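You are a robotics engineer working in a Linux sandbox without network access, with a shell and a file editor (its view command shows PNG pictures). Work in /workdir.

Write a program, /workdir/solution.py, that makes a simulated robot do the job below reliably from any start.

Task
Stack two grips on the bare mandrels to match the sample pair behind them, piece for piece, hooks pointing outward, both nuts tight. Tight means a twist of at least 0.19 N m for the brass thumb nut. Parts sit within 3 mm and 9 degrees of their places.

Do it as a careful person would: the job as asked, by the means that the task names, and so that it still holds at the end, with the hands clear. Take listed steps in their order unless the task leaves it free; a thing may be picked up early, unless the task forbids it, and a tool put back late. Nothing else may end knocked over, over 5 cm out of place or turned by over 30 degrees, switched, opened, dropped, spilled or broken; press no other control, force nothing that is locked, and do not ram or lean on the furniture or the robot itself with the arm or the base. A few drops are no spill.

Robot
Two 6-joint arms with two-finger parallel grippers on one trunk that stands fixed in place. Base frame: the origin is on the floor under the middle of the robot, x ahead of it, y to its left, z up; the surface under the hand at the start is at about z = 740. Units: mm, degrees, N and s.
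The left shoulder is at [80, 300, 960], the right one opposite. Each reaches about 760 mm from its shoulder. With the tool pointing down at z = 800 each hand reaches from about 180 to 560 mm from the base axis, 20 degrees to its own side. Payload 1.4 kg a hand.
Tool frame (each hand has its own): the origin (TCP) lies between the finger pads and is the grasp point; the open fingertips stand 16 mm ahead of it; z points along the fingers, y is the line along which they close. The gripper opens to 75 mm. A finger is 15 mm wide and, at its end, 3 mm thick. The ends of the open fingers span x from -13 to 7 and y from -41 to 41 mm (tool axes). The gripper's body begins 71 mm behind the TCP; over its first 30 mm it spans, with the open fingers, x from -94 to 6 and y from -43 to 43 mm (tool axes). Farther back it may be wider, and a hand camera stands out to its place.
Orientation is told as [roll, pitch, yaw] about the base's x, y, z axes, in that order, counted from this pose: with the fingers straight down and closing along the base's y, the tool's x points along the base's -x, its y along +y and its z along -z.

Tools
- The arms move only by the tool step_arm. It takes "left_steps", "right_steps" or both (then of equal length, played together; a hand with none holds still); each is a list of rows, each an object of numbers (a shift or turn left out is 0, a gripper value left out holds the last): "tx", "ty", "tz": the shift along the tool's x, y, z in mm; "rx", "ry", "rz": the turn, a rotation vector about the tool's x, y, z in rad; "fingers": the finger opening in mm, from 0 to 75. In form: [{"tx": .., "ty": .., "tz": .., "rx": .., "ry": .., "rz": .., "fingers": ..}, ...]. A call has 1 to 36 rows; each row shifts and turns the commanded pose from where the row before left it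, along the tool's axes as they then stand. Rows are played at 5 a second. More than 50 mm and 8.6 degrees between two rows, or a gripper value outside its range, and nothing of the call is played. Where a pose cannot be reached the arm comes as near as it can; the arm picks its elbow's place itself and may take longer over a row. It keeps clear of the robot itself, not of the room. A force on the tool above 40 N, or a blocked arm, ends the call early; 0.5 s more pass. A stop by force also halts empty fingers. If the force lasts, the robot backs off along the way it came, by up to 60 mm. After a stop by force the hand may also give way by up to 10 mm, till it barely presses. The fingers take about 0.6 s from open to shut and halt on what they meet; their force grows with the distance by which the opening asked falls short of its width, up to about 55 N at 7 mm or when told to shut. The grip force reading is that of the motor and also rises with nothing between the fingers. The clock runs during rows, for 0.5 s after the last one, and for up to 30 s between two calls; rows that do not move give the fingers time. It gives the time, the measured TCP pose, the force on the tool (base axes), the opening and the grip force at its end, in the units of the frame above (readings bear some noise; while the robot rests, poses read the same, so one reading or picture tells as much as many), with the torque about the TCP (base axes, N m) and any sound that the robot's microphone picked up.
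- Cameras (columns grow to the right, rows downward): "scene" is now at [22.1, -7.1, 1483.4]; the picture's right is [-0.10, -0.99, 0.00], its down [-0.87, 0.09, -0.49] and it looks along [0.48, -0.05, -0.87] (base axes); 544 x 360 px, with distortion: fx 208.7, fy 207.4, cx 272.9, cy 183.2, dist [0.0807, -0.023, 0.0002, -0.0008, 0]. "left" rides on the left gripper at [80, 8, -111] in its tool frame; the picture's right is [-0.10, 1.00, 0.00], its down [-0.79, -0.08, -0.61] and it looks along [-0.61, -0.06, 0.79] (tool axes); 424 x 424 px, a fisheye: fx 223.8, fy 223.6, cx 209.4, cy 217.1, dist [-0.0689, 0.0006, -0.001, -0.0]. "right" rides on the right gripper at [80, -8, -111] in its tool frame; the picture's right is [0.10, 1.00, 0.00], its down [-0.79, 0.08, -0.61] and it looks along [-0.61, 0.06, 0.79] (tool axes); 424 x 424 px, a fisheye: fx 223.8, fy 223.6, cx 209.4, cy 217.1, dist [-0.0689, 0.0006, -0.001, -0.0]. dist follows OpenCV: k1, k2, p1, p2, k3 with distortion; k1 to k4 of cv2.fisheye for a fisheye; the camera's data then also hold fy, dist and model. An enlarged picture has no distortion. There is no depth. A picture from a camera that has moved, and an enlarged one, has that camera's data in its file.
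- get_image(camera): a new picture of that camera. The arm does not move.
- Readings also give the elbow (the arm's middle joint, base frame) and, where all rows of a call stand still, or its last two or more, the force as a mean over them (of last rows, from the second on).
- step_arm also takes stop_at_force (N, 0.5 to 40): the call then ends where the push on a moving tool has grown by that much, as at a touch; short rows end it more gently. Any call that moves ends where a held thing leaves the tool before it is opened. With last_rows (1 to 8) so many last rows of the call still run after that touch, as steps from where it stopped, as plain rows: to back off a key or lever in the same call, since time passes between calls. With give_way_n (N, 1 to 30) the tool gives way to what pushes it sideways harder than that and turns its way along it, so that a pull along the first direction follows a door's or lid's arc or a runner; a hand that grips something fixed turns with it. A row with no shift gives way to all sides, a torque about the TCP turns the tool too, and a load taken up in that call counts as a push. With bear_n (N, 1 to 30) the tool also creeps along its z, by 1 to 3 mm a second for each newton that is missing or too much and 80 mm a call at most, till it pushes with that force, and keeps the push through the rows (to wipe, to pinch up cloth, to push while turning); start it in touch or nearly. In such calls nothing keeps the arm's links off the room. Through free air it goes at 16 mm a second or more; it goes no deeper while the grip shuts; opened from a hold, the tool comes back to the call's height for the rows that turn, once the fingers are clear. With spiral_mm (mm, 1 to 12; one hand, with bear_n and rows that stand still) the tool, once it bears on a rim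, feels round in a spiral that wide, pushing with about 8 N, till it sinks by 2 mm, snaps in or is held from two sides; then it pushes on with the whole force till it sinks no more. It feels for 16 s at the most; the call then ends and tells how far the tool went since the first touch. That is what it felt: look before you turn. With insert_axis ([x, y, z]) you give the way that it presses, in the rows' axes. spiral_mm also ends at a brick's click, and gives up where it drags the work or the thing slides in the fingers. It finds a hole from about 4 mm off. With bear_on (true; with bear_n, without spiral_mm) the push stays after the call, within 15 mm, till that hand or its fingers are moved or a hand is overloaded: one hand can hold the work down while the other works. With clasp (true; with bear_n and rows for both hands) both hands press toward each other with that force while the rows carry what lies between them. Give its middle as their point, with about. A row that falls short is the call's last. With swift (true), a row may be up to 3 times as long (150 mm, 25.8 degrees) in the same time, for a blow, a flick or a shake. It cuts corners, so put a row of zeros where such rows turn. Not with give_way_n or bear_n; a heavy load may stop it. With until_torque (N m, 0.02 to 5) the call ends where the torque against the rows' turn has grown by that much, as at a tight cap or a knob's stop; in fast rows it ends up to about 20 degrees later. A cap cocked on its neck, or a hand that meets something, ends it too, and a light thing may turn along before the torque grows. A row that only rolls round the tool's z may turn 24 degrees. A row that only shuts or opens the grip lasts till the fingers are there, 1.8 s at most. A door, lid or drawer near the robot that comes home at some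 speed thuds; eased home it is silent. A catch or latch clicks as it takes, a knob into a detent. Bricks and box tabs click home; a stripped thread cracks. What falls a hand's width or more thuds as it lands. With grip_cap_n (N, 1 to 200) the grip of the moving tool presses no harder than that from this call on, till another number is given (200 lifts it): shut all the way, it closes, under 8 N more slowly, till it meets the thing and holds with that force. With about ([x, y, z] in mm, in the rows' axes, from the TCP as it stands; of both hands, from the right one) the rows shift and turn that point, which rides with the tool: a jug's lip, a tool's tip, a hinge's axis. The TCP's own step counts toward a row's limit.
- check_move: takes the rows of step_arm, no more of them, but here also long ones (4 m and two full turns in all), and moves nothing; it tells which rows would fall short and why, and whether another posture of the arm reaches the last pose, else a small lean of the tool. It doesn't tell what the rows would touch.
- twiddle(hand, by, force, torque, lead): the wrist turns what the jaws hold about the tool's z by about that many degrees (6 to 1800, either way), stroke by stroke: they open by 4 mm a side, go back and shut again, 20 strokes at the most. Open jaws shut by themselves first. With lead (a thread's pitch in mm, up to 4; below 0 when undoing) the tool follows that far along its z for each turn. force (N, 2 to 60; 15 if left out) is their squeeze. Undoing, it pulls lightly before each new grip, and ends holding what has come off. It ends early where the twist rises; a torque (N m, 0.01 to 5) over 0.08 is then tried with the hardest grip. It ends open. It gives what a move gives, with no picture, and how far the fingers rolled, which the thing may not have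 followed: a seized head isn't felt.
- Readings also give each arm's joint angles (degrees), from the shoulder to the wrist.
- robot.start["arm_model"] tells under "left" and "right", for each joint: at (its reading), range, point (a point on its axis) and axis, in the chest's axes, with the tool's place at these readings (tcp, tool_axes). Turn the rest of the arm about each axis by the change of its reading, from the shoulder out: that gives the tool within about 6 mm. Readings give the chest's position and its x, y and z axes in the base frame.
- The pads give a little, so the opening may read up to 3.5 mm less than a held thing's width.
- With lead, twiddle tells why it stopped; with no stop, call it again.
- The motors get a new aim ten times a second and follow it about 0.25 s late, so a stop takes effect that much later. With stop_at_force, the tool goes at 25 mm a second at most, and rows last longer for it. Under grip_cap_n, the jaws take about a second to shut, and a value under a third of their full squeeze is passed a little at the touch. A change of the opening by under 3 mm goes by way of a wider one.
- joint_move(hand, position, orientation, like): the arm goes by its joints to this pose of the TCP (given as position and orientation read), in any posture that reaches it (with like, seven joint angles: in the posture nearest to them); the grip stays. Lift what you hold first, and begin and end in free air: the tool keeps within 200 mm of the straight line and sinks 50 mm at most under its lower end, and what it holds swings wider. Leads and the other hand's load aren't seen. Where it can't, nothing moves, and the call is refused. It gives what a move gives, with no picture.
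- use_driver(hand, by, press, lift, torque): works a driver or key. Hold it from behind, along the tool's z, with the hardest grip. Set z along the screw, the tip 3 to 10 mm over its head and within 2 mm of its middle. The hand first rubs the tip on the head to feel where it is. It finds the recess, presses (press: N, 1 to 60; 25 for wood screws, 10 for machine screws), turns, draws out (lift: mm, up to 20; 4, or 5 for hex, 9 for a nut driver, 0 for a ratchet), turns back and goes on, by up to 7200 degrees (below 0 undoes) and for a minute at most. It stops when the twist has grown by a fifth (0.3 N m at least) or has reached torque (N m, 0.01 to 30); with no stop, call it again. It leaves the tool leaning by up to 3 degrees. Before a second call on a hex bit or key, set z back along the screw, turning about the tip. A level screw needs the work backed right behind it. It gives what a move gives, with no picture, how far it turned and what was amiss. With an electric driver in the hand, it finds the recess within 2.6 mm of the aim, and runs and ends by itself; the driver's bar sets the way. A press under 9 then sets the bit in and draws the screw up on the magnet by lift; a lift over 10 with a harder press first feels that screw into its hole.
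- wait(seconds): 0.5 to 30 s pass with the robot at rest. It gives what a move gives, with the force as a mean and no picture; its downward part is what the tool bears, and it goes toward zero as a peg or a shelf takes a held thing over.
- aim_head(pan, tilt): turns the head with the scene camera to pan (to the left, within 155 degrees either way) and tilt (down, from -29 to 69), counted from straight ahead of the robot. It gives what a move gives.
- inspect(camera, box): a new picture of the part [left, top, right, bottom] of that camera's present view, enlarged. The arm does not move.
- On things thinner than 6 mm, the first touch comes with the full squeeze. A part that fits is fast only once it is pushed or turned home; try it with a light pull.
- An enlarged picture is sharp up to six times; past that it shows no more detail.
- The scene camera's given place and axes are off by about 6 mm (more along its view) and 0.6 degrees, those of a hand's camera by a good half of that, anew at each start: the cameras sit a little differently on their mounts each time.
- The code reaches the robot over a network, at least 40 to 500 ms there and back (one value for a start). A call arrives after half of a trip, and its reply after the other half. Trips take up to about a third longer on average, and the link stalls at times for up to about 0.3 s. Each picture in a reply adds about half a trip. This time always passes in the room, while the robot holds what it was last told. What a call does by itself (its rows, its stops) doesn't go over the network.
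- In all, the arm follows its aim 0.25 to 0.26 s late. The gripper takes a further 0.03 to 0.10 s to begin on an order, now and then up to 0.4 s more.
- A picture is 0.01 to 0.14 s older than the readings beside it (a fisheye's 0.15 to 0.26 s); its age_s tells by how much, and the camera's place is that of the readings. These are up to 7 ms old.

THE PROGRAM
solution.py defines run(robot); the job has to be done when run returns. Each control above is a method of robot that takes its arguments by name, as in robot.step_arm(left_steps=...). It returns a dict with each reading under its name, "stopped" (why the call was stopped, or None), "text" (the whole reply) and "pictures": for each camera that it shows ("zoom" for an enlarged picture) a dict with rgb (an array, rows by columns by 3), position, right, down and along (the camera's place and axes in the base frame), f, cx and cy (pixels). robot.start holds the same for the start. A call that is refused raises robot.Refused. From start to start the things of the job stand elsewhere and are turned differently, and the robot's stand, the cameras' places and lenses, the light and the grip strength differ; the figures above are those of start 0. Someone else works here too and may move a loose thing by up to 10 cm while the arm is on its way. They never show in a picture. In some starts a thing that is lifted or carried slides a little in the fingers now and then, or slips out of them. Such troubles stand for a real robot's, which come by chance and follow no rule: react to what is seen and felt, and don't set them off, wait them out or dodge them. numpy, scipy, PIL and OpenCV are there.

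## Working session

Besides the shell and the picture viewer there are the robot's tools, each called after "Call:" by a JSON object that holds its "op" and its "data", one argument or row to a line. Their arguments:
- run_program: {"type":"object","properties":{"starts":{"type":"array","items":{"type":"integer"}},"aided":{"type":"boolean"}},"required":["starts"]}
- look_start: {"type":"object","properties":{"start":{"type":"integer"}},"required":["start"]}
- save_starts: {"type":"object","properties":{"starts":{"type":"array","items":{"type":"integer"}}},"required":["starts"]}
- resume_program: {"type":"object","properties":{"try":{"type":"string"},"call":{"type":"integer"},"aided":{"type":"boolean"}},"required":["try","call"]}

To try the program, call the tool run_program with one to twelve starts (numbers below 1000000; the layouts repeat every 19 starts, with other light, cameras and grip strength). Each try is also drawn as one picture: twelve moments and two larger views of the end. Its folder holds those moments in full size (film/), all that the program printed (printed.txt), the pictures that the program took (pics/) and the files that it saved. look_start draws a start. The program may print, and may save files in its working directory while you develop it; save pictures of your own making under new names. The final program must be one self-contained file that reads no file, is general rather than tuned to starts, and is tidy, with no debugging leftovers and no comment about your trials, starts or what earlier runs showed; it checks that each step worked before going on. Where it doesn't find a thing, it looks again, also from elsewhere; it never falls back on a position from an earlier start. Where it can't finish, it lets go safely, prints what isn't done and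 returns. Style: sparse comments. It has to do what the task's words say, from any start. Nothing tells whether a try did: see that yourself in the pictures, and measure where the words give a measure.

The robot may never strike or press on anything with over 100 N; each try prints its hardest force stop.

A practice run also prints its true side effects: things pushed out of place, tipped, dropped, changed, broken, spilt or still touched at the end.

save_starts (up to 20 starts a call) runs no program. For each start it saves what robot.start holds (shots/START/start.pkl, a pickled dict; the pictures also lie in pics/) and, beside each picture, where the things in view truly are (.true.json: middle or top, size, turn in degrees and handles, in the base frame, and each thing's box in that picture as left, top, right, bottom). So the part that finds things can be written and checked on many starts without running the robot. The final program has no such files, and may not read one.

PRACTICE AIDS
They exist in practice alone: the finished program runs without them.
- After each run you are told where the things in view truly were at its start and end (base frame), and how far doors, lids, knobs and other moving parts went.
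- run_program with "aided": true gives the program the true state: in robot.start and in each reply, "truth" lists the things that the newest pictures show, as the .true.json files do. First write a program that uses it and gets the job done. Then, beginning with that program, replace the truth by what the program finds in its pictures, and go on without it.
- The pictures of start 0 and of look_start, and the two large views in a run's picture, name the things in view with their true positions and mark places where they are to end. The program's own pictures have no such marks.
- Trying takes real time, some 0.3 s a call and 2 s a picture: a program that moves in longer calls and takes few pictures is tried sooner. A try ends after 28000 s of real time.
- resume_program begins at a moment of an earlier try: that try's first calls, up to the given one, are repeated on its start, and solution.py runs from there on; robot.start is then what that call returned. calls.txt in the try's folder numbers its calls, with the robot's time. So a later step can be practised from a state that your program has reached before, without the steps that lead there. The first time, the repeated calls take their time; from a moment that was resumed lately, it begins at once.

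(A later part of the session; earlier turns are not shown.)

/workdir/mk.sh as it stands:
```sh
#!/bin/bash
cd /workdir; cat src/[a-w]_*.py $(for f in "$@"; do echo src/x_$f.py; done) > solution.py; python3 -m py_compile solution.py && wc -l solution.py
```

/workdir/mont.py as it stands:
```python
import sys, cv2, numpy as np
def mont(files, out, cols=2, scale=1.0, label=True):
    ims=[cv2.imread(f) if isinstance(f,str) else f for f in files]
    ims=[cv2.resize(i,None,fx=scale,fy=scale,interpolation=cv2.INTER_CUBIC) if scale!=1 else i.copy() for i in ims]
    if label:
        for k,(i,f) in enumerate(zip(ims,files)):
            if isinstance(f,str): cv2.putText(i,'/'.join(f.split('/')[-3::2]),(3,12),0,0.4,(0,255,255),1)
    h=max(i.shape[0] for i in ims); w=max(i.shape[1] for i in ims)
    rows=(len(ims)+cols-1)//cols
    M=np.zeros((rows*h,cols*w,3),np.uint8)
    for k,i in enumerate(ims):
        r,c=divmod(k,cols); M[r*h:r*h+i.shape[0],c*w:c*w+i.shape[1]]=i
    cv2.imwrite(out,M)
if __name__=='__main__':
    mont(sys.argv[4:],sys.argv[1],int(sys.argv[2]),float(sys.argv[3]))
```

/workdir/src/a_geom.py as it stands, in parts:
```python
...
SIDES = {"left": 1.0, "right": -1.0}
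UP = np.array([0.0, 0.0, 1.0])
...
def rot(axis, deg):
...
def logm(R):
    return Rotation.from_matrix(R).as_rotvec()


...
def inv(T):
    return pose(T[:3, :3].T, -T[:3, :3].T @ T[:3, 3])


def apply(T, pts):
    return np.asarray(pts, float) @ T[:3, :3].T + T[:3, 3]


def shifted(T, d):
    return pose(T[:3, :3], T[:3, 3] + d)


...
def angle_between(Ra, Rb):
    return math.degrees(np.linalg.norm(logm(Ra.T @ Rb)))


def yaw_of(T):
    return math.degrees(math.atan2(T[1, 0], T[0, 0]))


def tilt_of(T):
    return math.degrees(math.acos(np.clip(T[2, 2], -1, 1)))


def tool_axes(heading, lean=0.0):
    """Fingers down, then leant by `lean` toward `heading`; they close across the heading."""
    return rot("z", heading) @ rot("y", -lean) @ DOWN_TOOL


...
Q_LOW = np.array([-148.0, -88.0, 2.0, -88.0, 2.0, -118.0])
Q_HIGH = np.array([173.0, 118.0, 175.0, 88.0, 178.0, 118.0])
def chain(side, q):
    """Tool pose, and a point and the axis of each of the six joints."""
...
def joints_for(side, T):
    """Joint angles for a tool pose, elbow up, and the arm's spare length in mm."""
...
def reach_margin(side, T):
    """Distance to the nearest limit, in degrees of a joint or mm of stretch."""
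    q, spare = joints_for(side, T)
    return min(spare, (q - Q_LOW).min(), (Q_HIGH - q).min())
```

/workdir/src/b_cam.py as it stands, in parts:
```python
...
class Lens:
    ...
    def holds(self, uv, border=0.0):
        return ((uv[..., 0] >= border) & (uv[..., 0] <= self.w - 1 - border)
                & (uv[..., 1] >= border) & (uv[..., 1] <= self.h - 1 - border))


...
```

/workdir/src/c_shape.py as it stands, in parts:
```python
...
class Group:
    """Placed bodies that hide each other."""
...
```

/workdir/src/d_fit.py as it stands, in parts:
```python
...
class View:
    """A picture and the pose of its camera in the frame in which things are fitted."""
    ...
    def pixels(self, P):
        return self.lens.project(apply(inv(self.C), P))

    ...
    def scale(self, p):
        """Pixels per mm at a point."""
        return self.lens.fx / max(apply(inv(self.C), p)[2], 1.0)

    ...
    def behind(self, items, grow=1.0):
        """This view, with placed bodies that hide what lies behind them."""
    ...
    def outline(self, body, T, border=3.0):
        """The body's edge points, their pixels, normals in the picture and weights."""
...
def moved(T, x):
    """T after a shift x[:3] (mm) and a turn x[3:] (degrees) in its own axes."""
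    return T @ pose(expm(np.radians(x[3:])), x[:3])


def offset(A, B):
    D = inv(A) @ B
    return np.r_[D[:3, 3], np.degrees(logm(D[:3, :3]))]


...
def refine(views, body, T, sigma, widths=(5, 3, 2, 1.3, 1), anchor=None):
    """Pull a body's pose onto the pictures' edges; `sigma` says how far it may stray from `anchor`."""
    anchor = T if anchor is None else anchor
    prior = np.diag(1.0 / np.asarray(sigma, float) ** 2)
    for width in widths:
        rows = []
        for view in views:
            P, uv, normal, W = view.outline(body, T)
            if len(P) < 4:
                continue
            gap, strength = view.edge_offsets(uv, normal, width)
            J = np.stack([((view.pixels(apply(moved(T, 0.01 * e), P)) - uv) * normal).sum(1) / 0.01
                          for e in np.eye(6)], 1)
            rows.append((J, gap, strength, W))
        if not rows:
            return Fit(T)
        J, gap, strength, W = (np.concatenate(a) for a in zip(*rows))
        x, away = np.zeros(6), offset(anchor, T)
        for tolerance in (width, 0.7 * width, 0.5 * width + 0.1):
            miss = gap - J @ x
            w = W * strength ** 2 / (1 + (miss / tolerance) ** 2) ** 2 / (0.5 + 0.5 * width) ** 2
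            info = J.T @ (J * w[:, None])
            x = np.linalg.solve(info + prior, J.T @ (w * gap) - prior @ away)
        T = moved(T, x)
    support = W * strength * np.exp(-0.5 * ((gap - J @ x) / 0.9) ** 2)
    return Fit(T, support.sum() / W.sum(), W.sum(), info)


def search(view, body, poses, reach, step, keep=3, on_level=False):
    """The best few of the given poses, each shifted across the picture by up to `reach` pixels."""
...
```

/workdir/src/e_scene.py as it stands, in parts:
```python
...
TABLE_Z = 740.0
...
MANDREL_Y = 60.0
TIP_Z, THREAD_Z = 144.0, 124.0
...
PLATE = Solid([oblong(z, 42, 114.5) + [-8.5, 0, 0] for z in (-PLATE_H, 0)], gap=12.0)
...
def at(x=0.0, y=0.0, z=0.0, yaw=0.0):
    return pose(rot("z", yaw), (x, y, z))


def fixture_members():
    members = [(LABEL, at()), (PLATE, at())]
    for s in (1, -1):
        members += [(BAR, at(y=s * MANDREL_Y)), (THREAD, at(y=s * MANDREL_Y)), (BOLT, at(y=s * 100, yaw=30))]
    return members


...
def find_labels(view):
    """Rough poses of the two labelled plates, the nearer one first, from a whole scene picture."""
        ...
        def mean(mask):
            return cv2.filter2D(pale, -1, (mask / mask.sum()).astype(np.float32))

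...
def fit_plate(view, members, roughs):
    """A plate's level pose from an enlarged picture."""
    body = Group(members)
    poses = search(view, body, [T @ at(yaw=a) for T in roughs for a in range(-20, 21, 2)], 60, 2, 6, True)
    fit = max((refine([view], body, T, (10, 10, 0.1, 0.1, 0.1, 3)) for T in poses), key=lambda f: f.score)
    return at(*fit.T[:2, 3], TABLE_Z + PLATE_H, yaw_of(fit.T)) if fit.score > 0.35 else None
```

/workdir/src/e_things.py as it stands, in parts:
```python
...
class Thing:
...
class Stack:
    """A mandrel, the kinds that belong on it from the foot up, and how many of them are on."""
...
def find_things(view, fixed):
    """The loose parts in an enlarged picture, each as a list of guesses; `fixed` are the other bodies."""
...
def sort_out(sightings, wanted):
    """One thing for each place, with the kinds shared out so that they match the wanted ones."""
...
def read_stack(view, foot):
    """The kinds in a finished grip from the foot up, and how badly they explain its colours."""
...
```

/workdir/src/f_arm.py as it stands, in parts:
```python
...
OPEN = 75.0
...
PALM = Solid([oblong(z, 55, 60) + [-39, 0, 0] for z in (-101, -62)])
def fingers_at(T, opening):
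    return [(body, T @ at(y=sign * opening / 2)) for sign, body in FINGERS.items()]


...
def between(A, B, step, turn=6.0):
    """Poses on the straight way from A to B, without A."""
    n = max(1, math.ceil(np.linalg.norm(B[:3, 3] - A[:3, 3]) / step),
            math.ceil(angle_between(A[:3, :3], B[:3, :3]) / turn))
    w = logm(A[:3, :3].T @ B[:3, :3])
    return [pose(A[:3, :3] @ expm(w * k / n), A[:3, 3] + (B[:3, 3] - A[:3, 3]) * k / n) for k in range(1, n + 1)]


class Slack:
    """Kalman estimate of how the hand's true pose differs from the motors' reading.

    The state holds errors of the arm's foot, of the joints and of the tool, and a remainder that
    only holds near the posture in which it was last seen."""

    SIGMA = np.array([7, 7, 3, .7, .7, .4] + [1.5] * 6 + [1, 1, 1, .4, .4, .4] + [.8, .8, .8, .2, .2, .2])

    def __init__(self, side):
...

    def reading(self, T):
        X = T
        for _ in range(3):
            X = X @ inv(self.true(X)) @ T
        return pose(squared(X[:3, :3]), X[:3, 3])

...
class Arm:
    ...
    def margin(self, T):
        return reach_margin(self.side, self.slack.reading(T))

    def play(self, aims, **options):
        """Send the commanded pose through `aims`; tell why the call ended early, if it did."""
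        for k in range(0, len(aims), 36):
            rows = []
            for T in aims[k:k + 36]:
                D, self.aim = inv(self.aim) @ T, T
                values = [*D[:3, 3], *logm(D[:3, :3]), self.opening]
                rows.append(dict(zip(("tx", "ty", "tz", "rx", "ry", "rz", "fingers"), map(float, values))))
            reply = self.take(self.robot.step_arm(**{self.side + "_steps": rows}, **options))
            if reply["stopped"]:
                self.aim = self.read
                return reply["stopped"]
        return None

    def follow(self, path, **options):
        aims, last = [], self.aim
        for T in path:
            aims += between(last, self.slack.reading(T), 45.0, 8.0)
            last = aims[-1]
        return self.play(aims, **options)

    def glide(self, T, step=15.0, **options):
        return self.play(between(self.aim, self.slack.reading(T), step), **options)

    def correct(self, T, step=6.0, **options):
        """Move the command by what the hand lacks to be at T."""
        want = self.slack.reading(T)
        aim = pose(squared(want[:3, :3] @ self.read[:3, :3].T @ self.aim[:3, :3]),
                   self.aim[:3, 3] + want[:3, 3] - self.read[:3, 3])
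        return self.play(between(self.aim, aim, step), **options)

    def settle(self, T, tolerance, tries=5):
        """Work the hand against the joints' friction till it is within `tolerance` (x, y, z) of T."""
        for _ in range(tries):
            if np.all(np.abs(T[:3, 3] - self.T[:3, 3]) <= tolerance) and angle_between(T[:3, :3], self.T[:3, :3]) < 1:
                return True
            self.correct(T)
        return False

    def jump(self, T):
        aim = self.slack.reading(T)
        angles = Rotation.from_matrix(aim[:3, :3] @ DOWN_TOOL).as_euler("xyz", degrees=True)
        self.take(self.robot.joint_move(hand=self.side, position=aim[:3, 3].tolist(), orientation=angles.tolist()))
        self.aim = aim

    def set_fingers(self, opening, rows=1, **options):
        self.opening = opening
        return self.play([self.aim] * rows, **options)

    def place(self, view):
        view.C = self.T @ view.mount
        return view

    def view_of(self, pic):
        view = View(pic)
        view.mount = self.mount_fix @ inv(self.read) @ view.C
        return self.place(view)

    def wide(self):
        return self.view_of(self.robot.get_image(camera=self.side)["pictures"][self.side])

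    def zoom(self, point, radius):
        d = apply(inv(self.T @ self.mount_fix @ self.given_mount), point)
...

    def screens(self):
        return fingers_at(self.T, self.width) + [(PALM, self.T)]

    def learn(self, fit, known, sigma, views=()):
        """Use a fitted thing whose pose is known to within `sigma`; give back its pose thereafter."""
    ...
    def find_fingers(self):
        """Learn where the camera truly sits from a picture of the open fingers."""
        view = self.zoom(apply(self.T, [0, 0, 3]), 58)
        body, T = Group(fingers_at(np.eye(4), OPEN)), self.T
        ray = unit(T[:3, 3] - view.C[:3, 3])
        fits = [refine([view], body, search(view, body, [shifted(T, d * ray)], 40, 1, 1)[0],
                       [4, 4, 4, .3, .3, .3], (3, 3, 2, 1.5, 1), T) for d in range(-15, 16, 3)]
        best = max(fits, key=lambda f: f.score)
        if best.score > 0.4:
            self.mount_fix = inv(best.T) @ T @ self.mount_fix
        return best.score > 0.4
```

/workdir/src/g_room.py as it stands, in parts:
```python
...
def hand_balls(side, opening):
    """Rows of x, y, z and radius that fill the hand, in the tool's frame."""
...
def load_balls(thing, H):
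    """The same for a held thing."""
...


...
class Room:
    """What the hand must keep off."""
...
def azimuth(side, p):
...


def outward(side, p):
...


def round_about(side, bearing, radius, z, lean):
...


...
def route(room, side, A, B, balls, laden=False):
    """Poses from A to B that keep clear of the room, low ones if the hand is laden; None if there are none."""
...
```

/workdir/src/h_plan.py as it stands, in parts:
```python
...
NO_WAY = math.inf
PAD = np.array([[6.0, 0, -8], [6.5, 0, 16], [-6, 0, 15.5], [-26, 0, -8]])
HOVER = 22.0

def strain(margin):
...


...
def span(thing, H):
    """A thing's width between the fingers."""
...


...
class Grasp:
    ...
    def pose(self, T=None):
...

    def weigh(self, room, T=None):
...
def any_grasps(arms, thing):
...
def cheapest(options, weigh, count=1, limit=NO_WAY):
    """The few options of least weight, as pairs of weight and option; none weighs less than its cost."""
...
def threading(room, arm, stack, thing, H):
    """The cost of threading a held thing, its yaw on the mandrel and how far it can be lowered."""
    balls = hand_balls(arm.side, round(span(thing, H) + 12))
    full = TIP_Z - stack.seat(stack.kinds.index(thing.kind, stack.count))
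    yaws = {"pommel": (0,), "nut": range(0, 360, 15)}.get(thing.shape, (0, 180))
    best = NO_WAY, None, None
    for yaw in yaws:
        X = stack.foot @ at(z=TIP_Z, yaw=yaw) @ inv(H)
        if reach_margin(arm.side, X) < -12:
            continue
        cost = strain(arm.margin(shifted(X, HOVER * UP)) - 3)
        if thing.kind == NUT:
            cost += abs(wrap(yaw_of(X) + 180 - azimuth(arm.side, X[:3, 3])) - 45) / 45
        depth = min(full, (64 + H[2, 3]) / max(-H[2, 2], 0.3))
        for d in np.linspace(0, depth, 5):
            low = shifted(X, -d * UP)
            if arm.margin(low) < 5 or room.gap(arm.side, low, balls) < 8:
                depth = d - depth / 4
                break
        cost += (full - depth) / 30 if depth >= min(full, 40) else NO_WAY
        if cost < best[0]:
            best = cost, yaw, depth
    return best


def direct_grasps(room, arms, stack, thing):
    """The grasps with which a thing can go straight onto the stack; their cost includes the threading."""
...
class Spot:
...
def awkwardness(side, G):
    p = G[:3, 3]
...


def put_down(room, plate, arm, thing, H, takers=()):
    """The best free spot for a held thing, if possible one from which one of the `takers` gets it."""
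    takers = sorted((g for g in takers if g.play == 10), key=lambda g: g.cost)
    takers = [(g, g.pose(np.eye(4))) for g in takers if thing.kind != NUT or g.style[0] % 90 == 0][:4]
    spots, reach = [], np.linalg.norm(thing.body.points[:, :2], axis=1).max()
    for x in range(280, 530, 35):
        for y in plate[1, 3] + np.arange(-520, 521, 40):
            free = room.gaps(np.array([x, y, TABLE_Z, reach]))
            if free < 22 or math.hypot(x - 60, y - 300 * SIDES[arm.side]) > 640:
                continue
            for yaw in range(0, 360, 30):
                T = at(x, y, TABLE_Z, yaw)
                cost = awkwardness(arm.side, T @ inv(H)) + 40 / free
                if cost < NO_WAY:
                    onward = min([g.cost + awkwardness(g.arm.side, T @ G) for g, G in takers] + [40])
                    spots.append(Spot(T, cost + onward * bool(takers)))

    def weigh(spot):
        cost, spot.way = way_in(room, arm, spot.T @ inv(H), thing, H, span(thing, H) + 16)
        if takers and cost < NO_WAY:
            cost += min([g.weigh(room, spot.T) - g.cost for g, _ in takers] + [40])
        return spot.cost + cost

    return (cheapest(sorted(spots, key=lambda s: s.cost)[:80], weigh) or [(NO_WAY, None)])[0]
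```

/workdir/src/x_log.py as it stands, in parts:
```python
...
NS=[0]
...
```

```bash
cd /workdir && python3 - <<'EOF'
s=open('src/f_arm.py').read()
s=s.replace('''class Slack:''','''def reachable(side, T):
    """T, or the pose next to it that lies inside the arm's limits."""
    q, spare = joints_for(side, T)
    inside = np.clip(q, np.maximum(Q_LOW + 1, [-180, -180, 22, -180, -180, -180]), Q_HIGH - 1)
    if np.all(inside == q):
        return T
    inside[[1, 3]] -= (inside[2] - q[2]) / 2
    return chain(side, inside)[0]


def paced(poses, start, top=45.0):
    """Some of the poses, so spaced that the hand starts and ends gently."""
    chain_of = [start] + poses
    way = np.cumsum([max(np.linalg.norm(A[:3, 3] - B[:3, 3]), 5.6 * angle_between(A[:3, :3], B[:3, :3]))
                     for A, B in zip(chain_of, poses)])
    kept, last = [], 0.0
    for T, here, ahead in zip(poses, way, way[1:]):
        if ahead - last > min(top, 15 + 0.4 * min(last, way[-1] - here)):
            kept.append(T)
            last = here
    return kept + poses[-1:]


class Slack:''',1)
s=s.replace('''            for T in aims[k:k + 36]:
                D, self.aim = inv(self.aim) @ T, T''','''            for T in aims[k:k + 36]:
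                T = reachable(self.side, T)
                D, self.aim = inv(self.aim) @ T, T''')
s=s.replace('''    def reading(self, T):
        X = T
        for _ in range(3):''','''    def reading(self, T, rounds=3):
        X = T
        for _ in range(rounds):''')
s=s.replace("return reach_margin(self.side, self.slack.reading(T))","return reach_margin(self.side, self.slack.reading(T, 1))")
s=s.replace('''        for T in path:
            aims += between(last, self.slack.reading(T), 45.0, 8.0)
            last = aims[-1]
        return self.play(aims, **options)''','''        for T in path:
            aims += between(last, reachable(self.side, self.slack.reading(T)), 48.0, 8.3)
            last = aims[-1]
        return self.play(aims, **options)''')
s=s.replace("        return self.place(view)\n","        return self.place(view).behind(fingers_at(self.T, self.width) + [(PALM, self.T)])\n",1)
s=s.replace('''    def screens(self):
        return fingers_at(self.T, self.width) + [(PALM, self.T)]

''','')
s=s.replace('''        view = self.zoom(apply(self.T, [0, 0, 3]), 58)
''','''        view = self.zoom(apply(self.T, [0, 0, 3]), 58)
        view.screens = []
''')
open('src/f_arm.py','w').write(s)
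s=open('src/h_plan.py').read()
s=s.replace("HOVER = 22.0","HOVER = 26.0")
s=s.replace("room.gap(arm.side, low, balls) < 8","room.gap(arm.side, low, balls) < 14")
s=s.replace("        cost = strain(arm.margin(shifted(X, HOVER * UP)) - 3)\n","        cost = strain(arm.margin(shifted(X, HOVER * UP)) - 3) + max(180 - tilt_of(X) - 30, 0) / 2\n")
s=s.replace("np.arange(-520, 521, 40)","np.arange(-440, 441, 40)")
s=s.replace("cost = awkwardness(arm.side, T @ inv(H)) + 40 / free","cost = awkwardness(arm.side, T @ inv(H)) + 40 / free + abs(y - plate[1, 3]) / 400")
open('src/h_plan.py','w').write(s)
s=open('src/d_fit.py').read()
s+='''

def locate(view, body, T, sigma, reach, turns=()):
    """The best fit within `reach` mm of T, tried from T and from T turned in the given ways."""
    poses = [T] + [moved(T, np.r_[0, 0, 0, turn]) for turn in turns]
    starts = [T] + search(view, body, poses, reach * view.scale(T[:3, 3]), 2, 3)
    return max((refine([view], body, X, sigma, anchor=T) for X in starts), key=lambda f: f.merit)
'''
open('src/d_fit.py','w').write(s)
EOF
cat > src/i_job.py <<'EOF'


# ------------------------------------------------------------------- the job

GRIP = 25.0


class Trouble(Exception):
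    pass


def level(T):
    return at(T[0, 3], T[1, 3], TABLE_Z, yaw_of(T))


def park_pose(side):
    return round_about(side, 100 * SIDES[side], 320, 980, 10)


class Bench:
    """What is known of the things on the bench, and the looking that tells it."""

    def __init__(self, robot):
        self.robot = robot
        self.plate = self.sample = self.scene = None
        self.stacks, self.samples, self.things = [], [], []

    def fixed(self, without=None):
        """The fixture and the sample with all that is on them, but for one mandrel."""
        items = [(body, self.plate @ T) for body, T in fixture_members()[1:]] + [(PLATE, self.sample)]
        items += [piece for stack in self.stacks + self.samples for piece in stack.pieces()]
        return [(body, T) for body, T in items if not without or np.linalg.norm((T - without.foot)[:2, 3]) > 5]

    def loose(self, without=None):
        return [(t.body, t.T) for t in self.things if t is not without]

    def room(self, thing=None, stack=None):
        return Room(self.fixed(stack) + self.loose(thing))

    def wanted(self):
        return [kind for stack in self.stacks for kind in stack.wanted]

    def close_up(self, point, focal):
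        lens = self.scene.lens
        half = np.array([lens.w, lens.h]) / 2 * lens.fx / focal
        middle = np.clip(self.scene.pixels(np.array(point, float)), half, [lens.w, lens.h] - half)
        box = np.r_[middle - half, middle + half].astype(int).tolist()
        return View(self.robot.inspect(camera="scene", box=box)["pictures"]["zoom"])

    def find_plates(self, pan, tilt):
        self.robot.aim_head(pan=pan, tilt=tilt)
        self.scene = View(self.robot.get_image(camera="scene")["pictures"]["scene"])
        rough = find_labels(self.scene)
        if rough is None:
            return False
        plate = fit_plate(self.close_up(apply(rough[0], [-10, 0, 60]), 1300), fixture_members(), rough[:1])
        if plate is None:
            return False
        view = self.close_up(apply(rough[1], [-10, 0, 65]), 1400)
        sample = fit_plate(view, fixture_members()[:2], [rough[1], plate @ at(x=(inv(plate) @ rough[1])[0, 3])])
        if sample is None:
            return False
        readings = {side: read_stack(view, sample @ at(y=s * MANDREL_Y)) for side, s in SIDES.items()}
        self.plate, self.sample = plate, sample
        self.samples = [Stack(sample, side, kinds, len(kinds)) for side, (kinds, _) in readings.items()]
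        self.stacks = [Stack(plate, side, kinds) for side, (kinds, _) in readings.items()]
        return all(cost < 7 for _, cost in readings.values())

    def survey(self):
        """Find all loose parts anew with the head's camera."""
        fixed, sightings = self.fixed(), []
        for x in (375, 650):
            for y in (-390, 0, 390):
                sightings += find_things(self.close_up([x, self.plate[1, 3] + y, TABLE_Z + 10], 900), fixed)
        self.things = sort_out(sightings, self.wanted())

    def sight_fixture(self, arm, close=None, held=()):
        """Correct an arm's idea of its own pose from a look at the fixture."""
        pieces = [(body, inv(self.plate) @ T) for stack in self.stacks for body, T in stack.pieces()]
        body = Group(fixture_members() + pieces)
        views = [v.behind(self.loose() + list(held), 2) for v in (arm.wide(), close) if v]
        T = self.plate
        if arm.slack.spread(arm.read, inv(arm.T) @ T)[:3].max() > 4:
            starts = search(views[0], body, [T @ at(yaw=a) for a in (-6, -3, 0, 3, 6)], 36, 2, 4)
            T = max((refine(views[:1], body, X, (15, 15, 15, 4, 4, 4), (6, 5, 4, 3, 2, 1)) for X in starts),
                    key=lambda f: f.merit).T
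        else:
            T = refine(views[:1], body, T, (4, 4, 4, 1, 1, 1), (4, 3, 2, 1.5, 1)).T
        fit = refine(views, body, T, (4, 4, 4, 1, 1, 1), (4, 3, 2, 1.5, 1, 1))
        if fit.score > 0.3:
            arm.learn(fit, self.plate, (0.1, 0.1, 0.1, 0.03, 0.03, 0.03))
        return fit.score > 0.3

    def sight_thing(self, arm, thing, reach):
        """Bring a thing's pose, and the arm's idea of its own, up to date from the hand's camera."""
        spread = arm.slack.spread(arm.read, inv(arm.T) @ thing.T)
        view = arm.zoom(thing.middle, 32 + reach).behind(self.fixed() + self.loose(thing))
        turns = [(0, 0, a) for a in (-12, -6, 6, 12) if thing.kind != NUT]
        fit = locate(view, thing.body, thing.T, (8, 8, 3, 1, 1, 10 if turns else 0.1), reach, turns)
        if fit.score < 0.36:
            return False
        miss = np.linalg.norm((fit.T - thing.T)[:2, 3])
        loose = 4 if miss < 2.5 * math.hypot(4, spread[:2].max()) and reach > 8 else 100
        thing.T = level(arm.learn(fit, at(*thing.T[:2, 3], TABLE_Z, yaw_of(fit.T)), (loose, loose, 0.2, 0.1, 0.1, 100)))
        return True


class Hand:
    """An arm at work on the bench, and what it holds."""

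    def __init__(self, robot, side, bench):
        self.arm, self.side, self.bench = Arm(robot, side), side, bench
        self.thing = self.H = None
        self.parked = False

    def balls(self):
        balls = hand_balls(self.side, round(max(self.arm.width, self.arm.opening)))
        return np.vstack([balls, load_balls(self.thing, self.H)]) if self.thing else balls

    def sure(self, stop):
        if stop:
            raise Trouble(f"the {self.side} arm stopped: {stop}")

    def travel(self, T):
        arm = self.arm
        poses = route(self.bench.room(), self.side, arm.T, T, self.balls(), self.thing is not None)
        if poses is None:
            raise Trouble(f"no free way for the {self.side} arm")
        self.parked = False
        self.sure(arm.follow(paced(poses, arm.T, 34 if self.thing else 45)))

    def park(self):
        if not self.parked:
            self.travel(park_pose(self.side))
            self.parked = True

    def get_bearings(self):
        """Look at the fixture from a few sides, to learn how the arm's readings err."""
        arm, plate = self.arm, self.bench.plate[:3, 3]
        bearing = azimuth(self.side, plate)
        distance = math.hypot(plate[0] - 60, plate[1] - 300 * SIDES[self.side])
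        seen = 0
        for aside, back, z, lean in ((0, 170, 985, 10), (-55, 110, 960, 20), (55, 110, 960, 20)):
            T = pose(tool_axes(bearing + aside, lean), plate * [1, 1, 0] + rot("z", bearing + aside) @ [-back, 0, z])
            while arm.margin(T) < 15 and distance > 400:
                T = shifted(T, -20 * outward(self.side, T[:3, 3]))
            if arm.margin(T) >= 15:
                self.travel(T)
                seen += self.bench.sight_fixture(arm)
        return seen > 0

    def feel_held(self):
        if abs(self.arm.width + 1.5 - span(self.thing, self.H)) > 6:
            raise Trouble(f"the {self.thing.name} is not between the fingers")

    def sight_held(self):
        """See how the held thing sits in the fingers; give back the picture."""
        arm, body = self.arm, self.thing.body
        self.feel_held()
        T = arm.T @ self.H
        view = arm.zoom(apply(T, body.points.mean(0) * [1, 1, 0.3]), 48 if self.thing.shape == "pommel" else 42)
        spin = 0.1 if self.thing.kind == NUT else 4
        fit = refine([view], body, T, (2, 2, 2, 1.5, 1.5, spin))
        turns = [a * self.H[1, :3] for a in (-24, -12, 12, 24)]
        slid = locate(view, body, T, (5, 5, 5, 10, 10, 3 * spin), 10, turns)
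        if slid.score > 1.12 * fit.score:
            fit = slid
        if fit.score < 0.3:
            raise Trouble(f"the {self.thing.name} is not seen in the fingers")
        self.H = inv(arm.T) @ fit.T
        return view

    def pick(self, grasp):
        arm, bench, thing = self.arm, self.bench, grasp.thing
        near, far = grasp.way
        arm.opening = grasp.opening
        self.travel(shifted(grasp.pose(), far))
        before = thing.T
        if not bench.sight_thing(arm, thing, 20):
            raise Trouble(f"the {thing.name} is not where it was")
        if grasp.weigh(bench.room(thing)) == NO_WAY or np.linalg.norm((thing.T - before)[:2, 3]) > 22:
            return False
        near, far = grasp.way
        self.sure(arm.correct(shifted(grasp.pose(), far)) if np.linalg.norm((thing.T - before)[:2, 3]) > 4 else None)
        self.sure(arm.correct(shifted(grasp.pose(), near), 12))
        if not bench.sight_thing(arm, thing, 6):
            self.sure(arm.glide(shifted(grasp.pose(), far)))
            raise Trouble(f"the {thing.name} is not where it was")
        G = grasp.pose()
        arm.settle(shifted(G, near), (1.5, 1.5, 4), 2)
        self.sure(arm.correct(G, 4))
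        arm.settle(G, (1.5, 1.5, 1.5), 3)
        if arm.T[2, 3] - G[2, 3] > 4:
            self.sure(arm.glide(shifted(G, far)))
            raise Trouble(f"something is under the fingers at the {thing.name}")
        arm.set_fingers(0, grip_cap_n=GRIP)
        self.thing, self.H = thing, inv(arm.T) @ thing.T
        self.H[1, 3] += -apply(self.H, thing.body.points)[:, 1].max() + span(thing, self.H) / 2
        bench.things.remove(thing)
        self.sure(arm.follow(between(G, shifted(G, 1.6 * near), 7) + between(shifted(G, 1.6 * near), shifted(G, far), 14)))
        self.sight_held()
        return True

    def let_go(self):
        thing = self.thing
        self.arm.set_fingers(min(self.arm.width + 18, OPEN), 2)
        self.thing = None
        return thing

    def put(self, takers=()):
        arm, bench = self.arm, self.bench
        _, spot = put_down(bench.room(), bench.plate, arm, self.thing, self.H, takers)
        if spot is None:
            raise Trouble(f"no room to put the {self.thing.name} down")
        near, far = spot.way
        self.travel(shifted(spot.T @ inv(self.H), far))
        self.sight_held()
        G = spot.T @ inv(self.H)
        self.sure(arm.correct(shifted(G, near), 12))
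        self.sure(arm.correct(shifted(G, -4 * UP), 3))
        self.thing.T = level(arm.T @ self.H)
        bench.things.append(self.let_go())
        self.sure(arm.follow(between(G, shifted(G, near), 6) + between(shifted(G, near), shifted(G, far), 14)))

    def depth(self, stack):
        """How far the held thing's underside is below the mandrel's tip."""
        return TIP_Z - (inv(stack.foot) @ self.arm.T @ self.H)[2, 3]

    def over(self, stack, yaw, height):
        return stack.foot @ at(z=TIP_Z + height, yaw=yaw) @ inv(self.H)

    def line_up(self, stack, yaw):
        """Bring the held thing's hole right over the mandrel's tip."""
        arm, bench = self.arm, self.bench
        for height in (15, 7):
            self.sure(arm.correct(self.over(stack, yaw, height)))
            view = self.sight_held()
            if not bench.sight_fixture(arm, view, [(self.thing.body, arm.T @ self.H)]):
                raise Trouble("the fixture is not seen from the hand")
        arm.settle(self.over(stack, yaw, 4), (0.45, 0.7, 2), 5)

    def press_in(self, stack, goal, push, wiggles):
        """Lower the held thing to a depth, wiggling it where it is held up; tell whether it got there."""
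        arm = self.arm
        down = shifted(arm.aim, -(goal + push - self.depth(stack) + max(arm.read[2, 3] - arm.aim[2, 3] - 4, 0) * -1) * UP)
        self.sure(arm.play(between(arm.aim, down, 3.5)))
        for x, y, yaw in wiggles:
            if self.depth(stack) > goal - 2:
                break
            axis = pose(stack.foot[:3, :3], (arm.T @ self.H)[:3, 3])
            self.sure(arm.play(between(arm.aim, axis @ at(x, y, 0, yaw) @ inv(axis) @ down, 1.5, 2)))
        return self.depth(stack) > goal - 2

    def thread(self, stack):
        """Thread the held thing onto the stack; tell whether it could be done from this grasp."""
        arm, bench = self.arm, self.bench
        cost, yaw, depth = threading(bench.room(None, stack), arm, stack, self.thing, self.H)
        if cost == NO_WAY:
            return False
        self.travel(self.over(stack, yaw, HOVER))
        self.sight_held()
        if threading(bench.room(None, stack), arm, stack, self.thing, self.H)[0] == NO_WAY:
            return False
        across = [(0, s * d, 0) for d in (1.5, 3, 4.5) for s in (1, -1)]
        round_it = [(r * math.cos(a), r * math.sin(a), 0) for r in (1.5, 3) for a in np.arange(6) * np.pi / 3]
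        along = [(2, 0, 3), (-2, 0, -3), (-2, 0, 5), (2, 0, -5), (4, 0, 0), (-4, 0, 0), (0, 0, 8), (0, 0, -8)]
        for _ in range(3):
            self.line_up(stack, yaw)
            if self.thing.kind == NUT:
                on = self.press_in(stack, 10, 14, round_it)
            else:
                on = self.press_in(stack, 7, 3, across) and self.press_in(stack, min(depth, 33), 3, along)
            if on:
                break
            self.sure(arm.glide(self.over(stack, yaw, HOVER), 6))
        else:
            return False
        if self.thing.kind != NUT:
            self.sure(arm.play(between(arm.aim, shifted(arm.aim, (self.depth(stack) - depth) * UP), 7)))
        self.let_go()
        stack.count += 1
        self.sure(arm.glide(self.over(stack, yaw, HOVER), 14))
        return True


class Job:
    def __init__(self, robot):
        self.bench = Bench(robot)
        self.hands = {side: Hand(robot, side, self.bench) for side in SIDES}
        self.arms = [hand.arm for hand in self.hands.values()]

    def use(self, side):
        for hand in self.hands.values():
            if hand.side != side:
                hand.park()
        return self.hands.get(side)

    def prepare(self):
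        for hand in self.hands.values():
            hand.arm.find_fingers()
            hand.arm.jump(park_pose(hand.side))
            hand.parked = True
        if not any(self.bench.find_plates(*head) for head in ((0, 58), (20, 52), (-20, 52), (0, 45))):
            raise Trouble("the fixture and the sample were not found")
        self.bench.survey()
        for side in SIDES:
            self.use(side).get_bearings()

    def options(self, stack, thing):
        """The best way to start bringing a thing to a stack: its cost, the grasp, and who may take over."""
        bench = self.bench
        room = bench.room(thing)
        direct = direct_grasps(bench.room(thing, stack), self.arms, stack, thing)
        ways = [(cost, grasp, None) for cost, grasp in cheapest(direct, lambda g: g.weigh(room))]
        if not ways or ways[0][0] > 5 + min(g.cost for g in direct):
            for arm in self.arms:
                for cost, grasp in cheapest(any_grasps([arm], thing), lambda g: g.weigh(room)):
                    ways.append((cost + 4 + put_down(room, bench.plate, arm, thing, grasp.H, direct)[0], grasp, direct))
        return min(ways, key=lambda w: w[0], default=(NO_WAY, None, None))

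    def step(self):
        bench = self.bench
        choices = [(*self.options(stack, thing), stack) for stack in bench.stacks for thing in bench.things
                   if stack.wanted[:1] == [thing.kind]]
        cost, grasp, takers, stack = min(choices, key=lambda c: c[0], default=(NO_WAY, None, None, None))
        if cost == NO_WAY:
            raise Trouble("no way to get the next piece")
        hand = self.use(grasp.arm.side)
        if hand.pick(grasp) and (takers or not hand.thread(stack)):
            hand.put(takers or direct_grasps(bench.room(None, stack), self.arms, stack, hand.thing))
EOF
cat > src/x_dev.py <<'EOF'


import pickle, time, os, traceback, io
np.set_printoptions(precision=1,suppress=True,linewidth=220)
LOGF=open('log.txt','w'); CALLS=[0]; NOW=[0.0]; TRUTH=[None]; NS=[0]; T0=time.time()
def log(*a): print('%4d %6.1f'%(CALLS[0],NOW[0]),*a,file=LOGF,flush=True)
def bgr(a): return np.ascontiguousarray(a[:,:,::-1])
def snap(tag,view,items):
    NS[0]+=1; im=bgr((255*(view.rgb/255)**.7).astype(np.uint8))
    for b,T in items:
        for u in view.outline(b,T)[1]: x,y=np.round(u).astype(int); im[y,x]=(0,255,0)
    cv2.putText(im,'%d c%d %s'%(NS[0],CALLS[0],tag),(3,14),0,.45,(0,255,255),1); cv2.imwrite('d%04d.jpg'%NS[0],im,[cv2.IMWRITE_JPEG_QUALITY,85]); return 'd%04d'%NS[0]
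class Proxy:
    def __init__(s,r): s.r=r; s.start=r.start; s.Refused=r.Refused
    def __getattr__(s,n):
        f=getattr(s.r,n)
        def g(**k):
            CALLS[0]+=1; r=f(**k); NOW[0]=r.get('t',NOW[0]); TRUTH[0]=r.get('truth') or TRUTH[0]
            if r.get('sound') or r.get('stopped'): log('   !!',r.get('sound'),r.get('stopped'))
            return r
        return g
def wrapm(cls,name,before=None,after=None):
    f=getattr(cls,name)
    def g(self,*a,**k):
        if before: before(self,*a,**k)
        r=f(self,*a,**k)
        if after: after(r,self,*a,**k)
        return r
    setattr(cls,name,g)
def state(A): return 'T %s lag %s %s F %s Mz %.2f w %.1f'%(A.T[:3,3],A.read[:3,3]-A.aim[:3,3],np.degrees(logm(A.read[:3,:3]@A.aim[:3,:3].T)),A.force,A.torque[2],A.width)
wrapm(Arm,'play',after=lambda r,A,aims,**k: log('      play',A.side[0],len(aims),state(A)))
FITS=[]
_refine=refine
def refine(views,body,T,*a,**k):
    f=_refine(views,body,T,*a,**k); f.views,f.body=views,body; FITS.append(f); del FITS[:-30]; return f
_locate=locate
LOC=[None]
def locate(*a,**k): LOC[0]=f=_locate(*a,**k); return f
def sd(f): return np.sqrt(np.diag(np.linalg.inv(f.info/9+1e-6*np.eye(6))))
def a_fix(r,B,arm,*a,**k):
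    f=FITS[-1]; log('   fixture',r,'%.2f'%f.score,'off',offset(B.plate,f.T),[snap('fix',v,[(f.body,f.T)]) for v in PRE])
PRE=[]
_learn=Arm.learn
def learn(self,fit,*a,**k): return _learn(self,fit,*a,**k)
def a_fix(r,B,arm,*a,**k):
    f=FITS[-1]; log('   fixture',r,'%.2f'%f.score,'off',offset(B.plate,f.T),[snap('fix',v,[(f.body,f.T)]) for v in f.views])
wrapm(Bench,'sight_fixture',after=a_fix)
OLD=[None]
def a_thing(r,B,arm,thing,*a,**k):
    f=LOC[0]; log('   see',thing.name,r,'%.2f'%f.score,'off',offset(OLD[0],f.T),'->',offset(OLD[0],thing.T)[[0,1,5]],snap(thing.name,f.views[0],[(f.body,f.T)]))
wrapm(Bench,'sight_thing',lambda B,arm,thing,*a,**k:OLD.__setitem__(0,thing.T),a_thing)
_held=Hand.sight_held
def sight_held(h,*a,**k):
    H=h.H; LOC[0]=None
    try: return _held(h,*a,**k)
    finally:
        if LOC[0]: log('   held %.2f %.2f'%(FITS[-5].score,LOC[0].score),'moved',offset(H,h.H),snap('held',LOC[0].views[0],[(h.thing.body,h.arm.T@h.H)]))
Hand.sight_held=sight_held
wrapm(Hand,'pick',lambda h,g:log('PICK',h.side,g.thing.name,g.thing.T[:2,3],'%.0f'%yaw_of(g.thing.T),g.style,g.play,'way',g.way))
wrapm(Hand,'put',lambda h,*a:log('PUT',h.thing.name),lambda r,h,*a:log('   put at',h.bench.things[-1].T[:2,3]))
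wrapm(Hand,'thread',lambda h,s:log('THREAD',h.thing.name,s.side),lambda r,h,s:log('   threaded',r))
wrapm(Hand,'press_in',lambda h,s,*a:log('   press from',offset(s.foot@at(z=TIP_Z),h.arm.T@h.H)),lambda r,h,s,*a:log('   pressed',r,offset(s.foot@at(z=TIP_Z),h.arm.T@h.H)))
wrapm(Hand,'let_go',lambda h:log('   let go',(h.arm.T@h.H)[:3,3]))
wrapm(Bench,'survey',after=lambda r,B:log('SURVEY',len(B.things),[(t.name,*t.T[:2,3].astype(int).tolist(),int(t.merit)) for t in B.things]))
def save(job):
    B=job.bench
    d=dict(plate=B.plate,sample=B.sample,scene=(B.scene.lens.__dict__,B.scene.C),stacks=[s.__dict__ for s in B.stacks],samples=[s.__dict__ for s in B.samples],things=[(t.kind,t.T) for t in B.things],
           hands={s:(h.parked,{k:v for k,v in h.arm.__dict__.items() if k not in('robot','slack','lens')},h.arm.lens.__dict__,h.arm.slack.__dict__) for s,h in job.hands.items()})
    pickle.dump(d,open('s%04d.pkl'%CALLS[0],'wb'))
def make(cls,d): o=cls.__new__(cls); o.__dict__.update(d); return o
def load(robot,fn):
    d=pickle.load(open(fn,'rb')); job=make(Job,{}); B=job.bench=Bench(robot); B.plate,B.sample=d['plate'],d['sample']
    B.scene=make(View,dict(lens=make(Lens,d['scene'][0]),C=d['scene'][1],screens=[]))
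    B.stacks=[make(Stack,s) for s in d['stacks']]; B.samples=[make(Stack,s) for s in d['samples']]; B.things=[Thing(*t) for t in d['things']]; job.hands={}
    for s,(parked,a,lens,slack) in d['hands'].items():
        arm=make(Arm,dict(a,robot=robot,lens=make(Lens,lens),slack=make(Slack,slack)))
        job.hands[s]=make(Hand,dict(arm=arm,side=s,bench=B,thing=None,H=None,parked=parked))
    job.arms=[h.arm for h in job.hands.values()]; CALLS[0]=int(fn[-8:-4]); return job
wrapm(Job,'step',lambda j:(save(j),log('STEP real %.0f'%(time.time()-T0),[s.count for s in j.bench.stacks])))
EOF
cat > src/x_go.py <<'EOF'
def run(robot):
    robot=Proxy(robot); job=Job(robot); job.prepare()
    try:
        for k in range(5): job.step()
    except Trouble as e: log('TROUBLE',e); print(e)
EOF
./mk.sh dev go
```

```text
1699 solution.py
```

Call:
{"op": "run_program", "data": {
  "starts": [0],
  "aided": true
}}

```text
start 0: the program ran to its end; ended at 86 s after 36 calls; force stops 0; side effects: gr a0 is still touched; picture: runs/018_start0/film.png
truly, at the start (base frame, mm): brass ferrule middle [578.0, 14.0, 748.0], turned 123.0 degrees; black horn ring middle [673.0, -214.0, 744.0], turned -156.0 degrees; white bone ring middle [550.0, -107.0, 744.0], turned 37.0 degrees; dark grip block middle [399.0, -75.0, 760.0], turned 84.0 degrees; white bone ring middle [345.0, -464.0, 744.0], turned 78.0 degrees; black horn ring middle [292.0, 237.0, 744.0], turned -147.0 degrees; dark hooked pommel middle [396.0, 93.0, 756.0], turned -99.0 degrees; brass end ring middle [334.0, -386.0, 744.0], turned -64.0 degrees; steel ferrule middle [450.0, 367.0, 748.0], turned -29.0 degrees; red resin ring middle [566.0, -250.0, 744.0], turned 12.0 degrees; pale grip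 block middle [557.0, 262.0, 754.0], turned -148.0 degrees; black horn ring middle [429.0, -176.0, 744.0], turned 177.0 degrees; pale grip block middle [355.0, -4.0, 754.0], turned 156.0 degrees; red resin ring middle [308.0, -294.0, 744.0], turned 115.0 degrees; pale hooked pommel middle [560.0, 380.0, 756.0], turned 64.0 degrees; brass thumb nut middle [438.0, -340.0, 746.0], turned 30.0 degrees
truly, at the end (base frame, mm): brass ferrule middle [573.0, 16.0, 778.0], turned 123.0 degrees; black horn ring middle [673.0, -214.0, 744.0], turned -156.0 degrees; white bone ring middle [550.0, -107.0, 744.0], turned 37.0 degrees; dark grip block middle [399.0, -75.0, 760.0], turned 84.0 degrees; white bone ring middle [345.0, -464.0, 744.0], turned 78.0 degrees; black horn ring middle [292.0, 237.0, 744.0], turned -147.0 degrees; dark hooked pommel middle [396.0, 93.0, 756.0], turned -99.0 degrees; brass end ring middle [334.0, -386.0, 744.0], turned -64.0 degrees; steel ferrule middle [450.0, 367.0, 748.0], turned -29.0 degrees; red resin ring middle [566.0, -250.0, 744.0], turned 12.0 degrees; pale grip block middle [557.0, 262.0, 754.0], turned -148.0 degrees; black horn ring middle [429.0, -176.0, 744.0], turned 177.0 degrees; pale grip block middle [355.0, -4.0, 754.0], turned 156.0 degrees; red resin ring middle [308.0, -294.0, 744.0], turned 115.0 degrees; pale hooked pommel middle [560.0, 380.0, 756.0], turned 64.0 degrees; brass thumb nut middle [438.0, -340.0, 746.0], turned 30.0 degrees
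no free way for the left arm
```

```bash
cd /workdir && cut -c1-220 runs/018_start0/log.txt; python3 mont.py v/a.png 3 1.2 runs/018_start0/d*.jpg
```

```text
  14    6.9 SURVEY 17 [('dark long block', 406, -82, 63), ('red ring', 315, -304, 55), ('brass nut', 729, -297, 51), ('red ring', 576, -259, 51), ('brass ferrule', 586, 7, 50), ('dark pommel', 404, 98, 49), ('steel ferru
  15   33.4       play l 26 T [362.2  91.1 985.2] lag [-0.5  1.1  0.2] [-0.1 -0.2  0.4] F [-0.9  0.  -0.7] Mz -0.01 w 74.8
  16   33.4    fixture True 0.56 off [  1.7 -15.2   6.1  -2.8  -4.1  -1.9] ['d0001']
  17   37.0       play l 12 T [465.4 118.3 961.3] lag [ 0.  -1.   1.3] [ 0.3 -0.4 -0.1] F [ 3.2 -0.9  1.9] Mz -0.02 w 74.8
  18   37.0    fixture True 0.57 off [ 1.2  6.8  2.9 -0.6 -1.5  0.4] ['d0002']
  19   42.1       play l 19 T [370.5 -16.4 957.5] lag [-0.6  0.1 -2.5] [-0.   0.2 -0.2] F [ 5.2 -6.6  3.2] Mz -0.02 w 74.8
  20   42.1    fixture True 0.59 off [-0.1 -1.8  2.7 -0.8 -1.   0.1] ['d0003']
  21   49.2       play l 30 T [  4.8 615.7 979.2] lag [ 0.4  0.5 -0.8] [-0.1  0.1 -0. ] F [-0.1  6.8  2.4] Mz 0.09 w 74.8
  22   54.9       play r 25 T [ 360.  -101.   985.8] lag [-0.6 -0.1  0.8] [0.2 0.1 0. ] F [5.6 2.8 2.9] Mz -0.02 w 75.0
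  23   54.9    fixture True 0.53 off [-10.1  15.9  -5.2   1.9  -0.4   0.7] ['d0004']
  24   59.0       play r 12 T [356.9  -9.  960.7] lag [-0.2 -0.3  0.7] [0.1 0.2 0.1] F [-2.4 -3.1 -1.4] Mz 0.04 w 75.0
  25   59.0    fixture True 0.55 off [-2.9 -0.1  0.1  0.4 -0.8 -0.4] ['d0005']
  26   64.1       play r 19 T [ 462.6 -133.   960.4] lag [ 0.  -0.7  0.4] [-0.3 -0.2  0. ] F [-0.3 -0.4 -0.4] Mz -0.07 w 75.0
  27   64.1    fixture True 0.47 off [ 4.2 -1.1  5.   0.7 -0.4 -0.4] ['d0006']
  27   64.1 STEP real 64 [0, 0]
  28   71.4       play r 28 T [   5.6 -614.7  978.7] lag [ 1.2  0.5 -1.3] [ 0.4 -0.1  0.5] F [-0.6 -7.   1.6] Mz 0.01 w 75.0
  28   71.4 PICK left brass ferrule [586.2   7.2] 122 (180, 30, 4.5, 0) 10 way (array([ 0.,  0., 12.]), array([ 0. ,  0. , 39.4]))
  29   78.9       play l 33 T [582.3  11.7 802.3] lag [-1.  -0.2  1.3] [ 0.1 -0.   0.2] F [-11.9   5.6  -0.5] Mz 0.04 w 47.9
  30   78.9    see brass ferrule True 0.63 off [ 0.6 -0.4  0.8 -0.2 -0.1  1. ] -> [ 0.5 -0.1  1. ] d0007
  31   81.0       play l 3 T [582.3  11.5 773.7] lag [-1.7 -1.   1.4] [-0.  -0.2 -0.3] F [-5.1  2.8  1.2] Mz -0.02 w 47.9
  32   81.0    see brass ferrule True 0.54 off [ 0.9  0.7  0.6 -0.2  0.3  0.4] -> [0.8 0.8 0.5] d0008
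  33   82.8       play l 3 T [582.3  12.8 761.5] lag [-1.1 -0.7  1.3] [-0.3 -0.1 -0.7] F [ 2.4 -1.5 -1.4] Mz -0.01 w 47.9
  34   84.6       play l 1 T [583.4  13.9 760.8] lag [-0.   0.4  0.6] [-0.2 -0.1 -0. ] F [-11.    5.3   1.2] Mz 0.03 w 27.2
  35   86.2       play l 5 T [578.6  14.1 792.6] lag [-3.1  1.6 -8.6] [0.2 0.7 0.1] F [ 7.  -2.9 -1.8] Mz -0.03 w 27.2
  36   86.2    held 0.65 0.65 moved [ 1.1  0.9  0.  -0.3  0.4  0.6] d0009
  36   86.2 THREAD brass ferrule left
  36   86.2 TROUBLE no free way for the left arm
```

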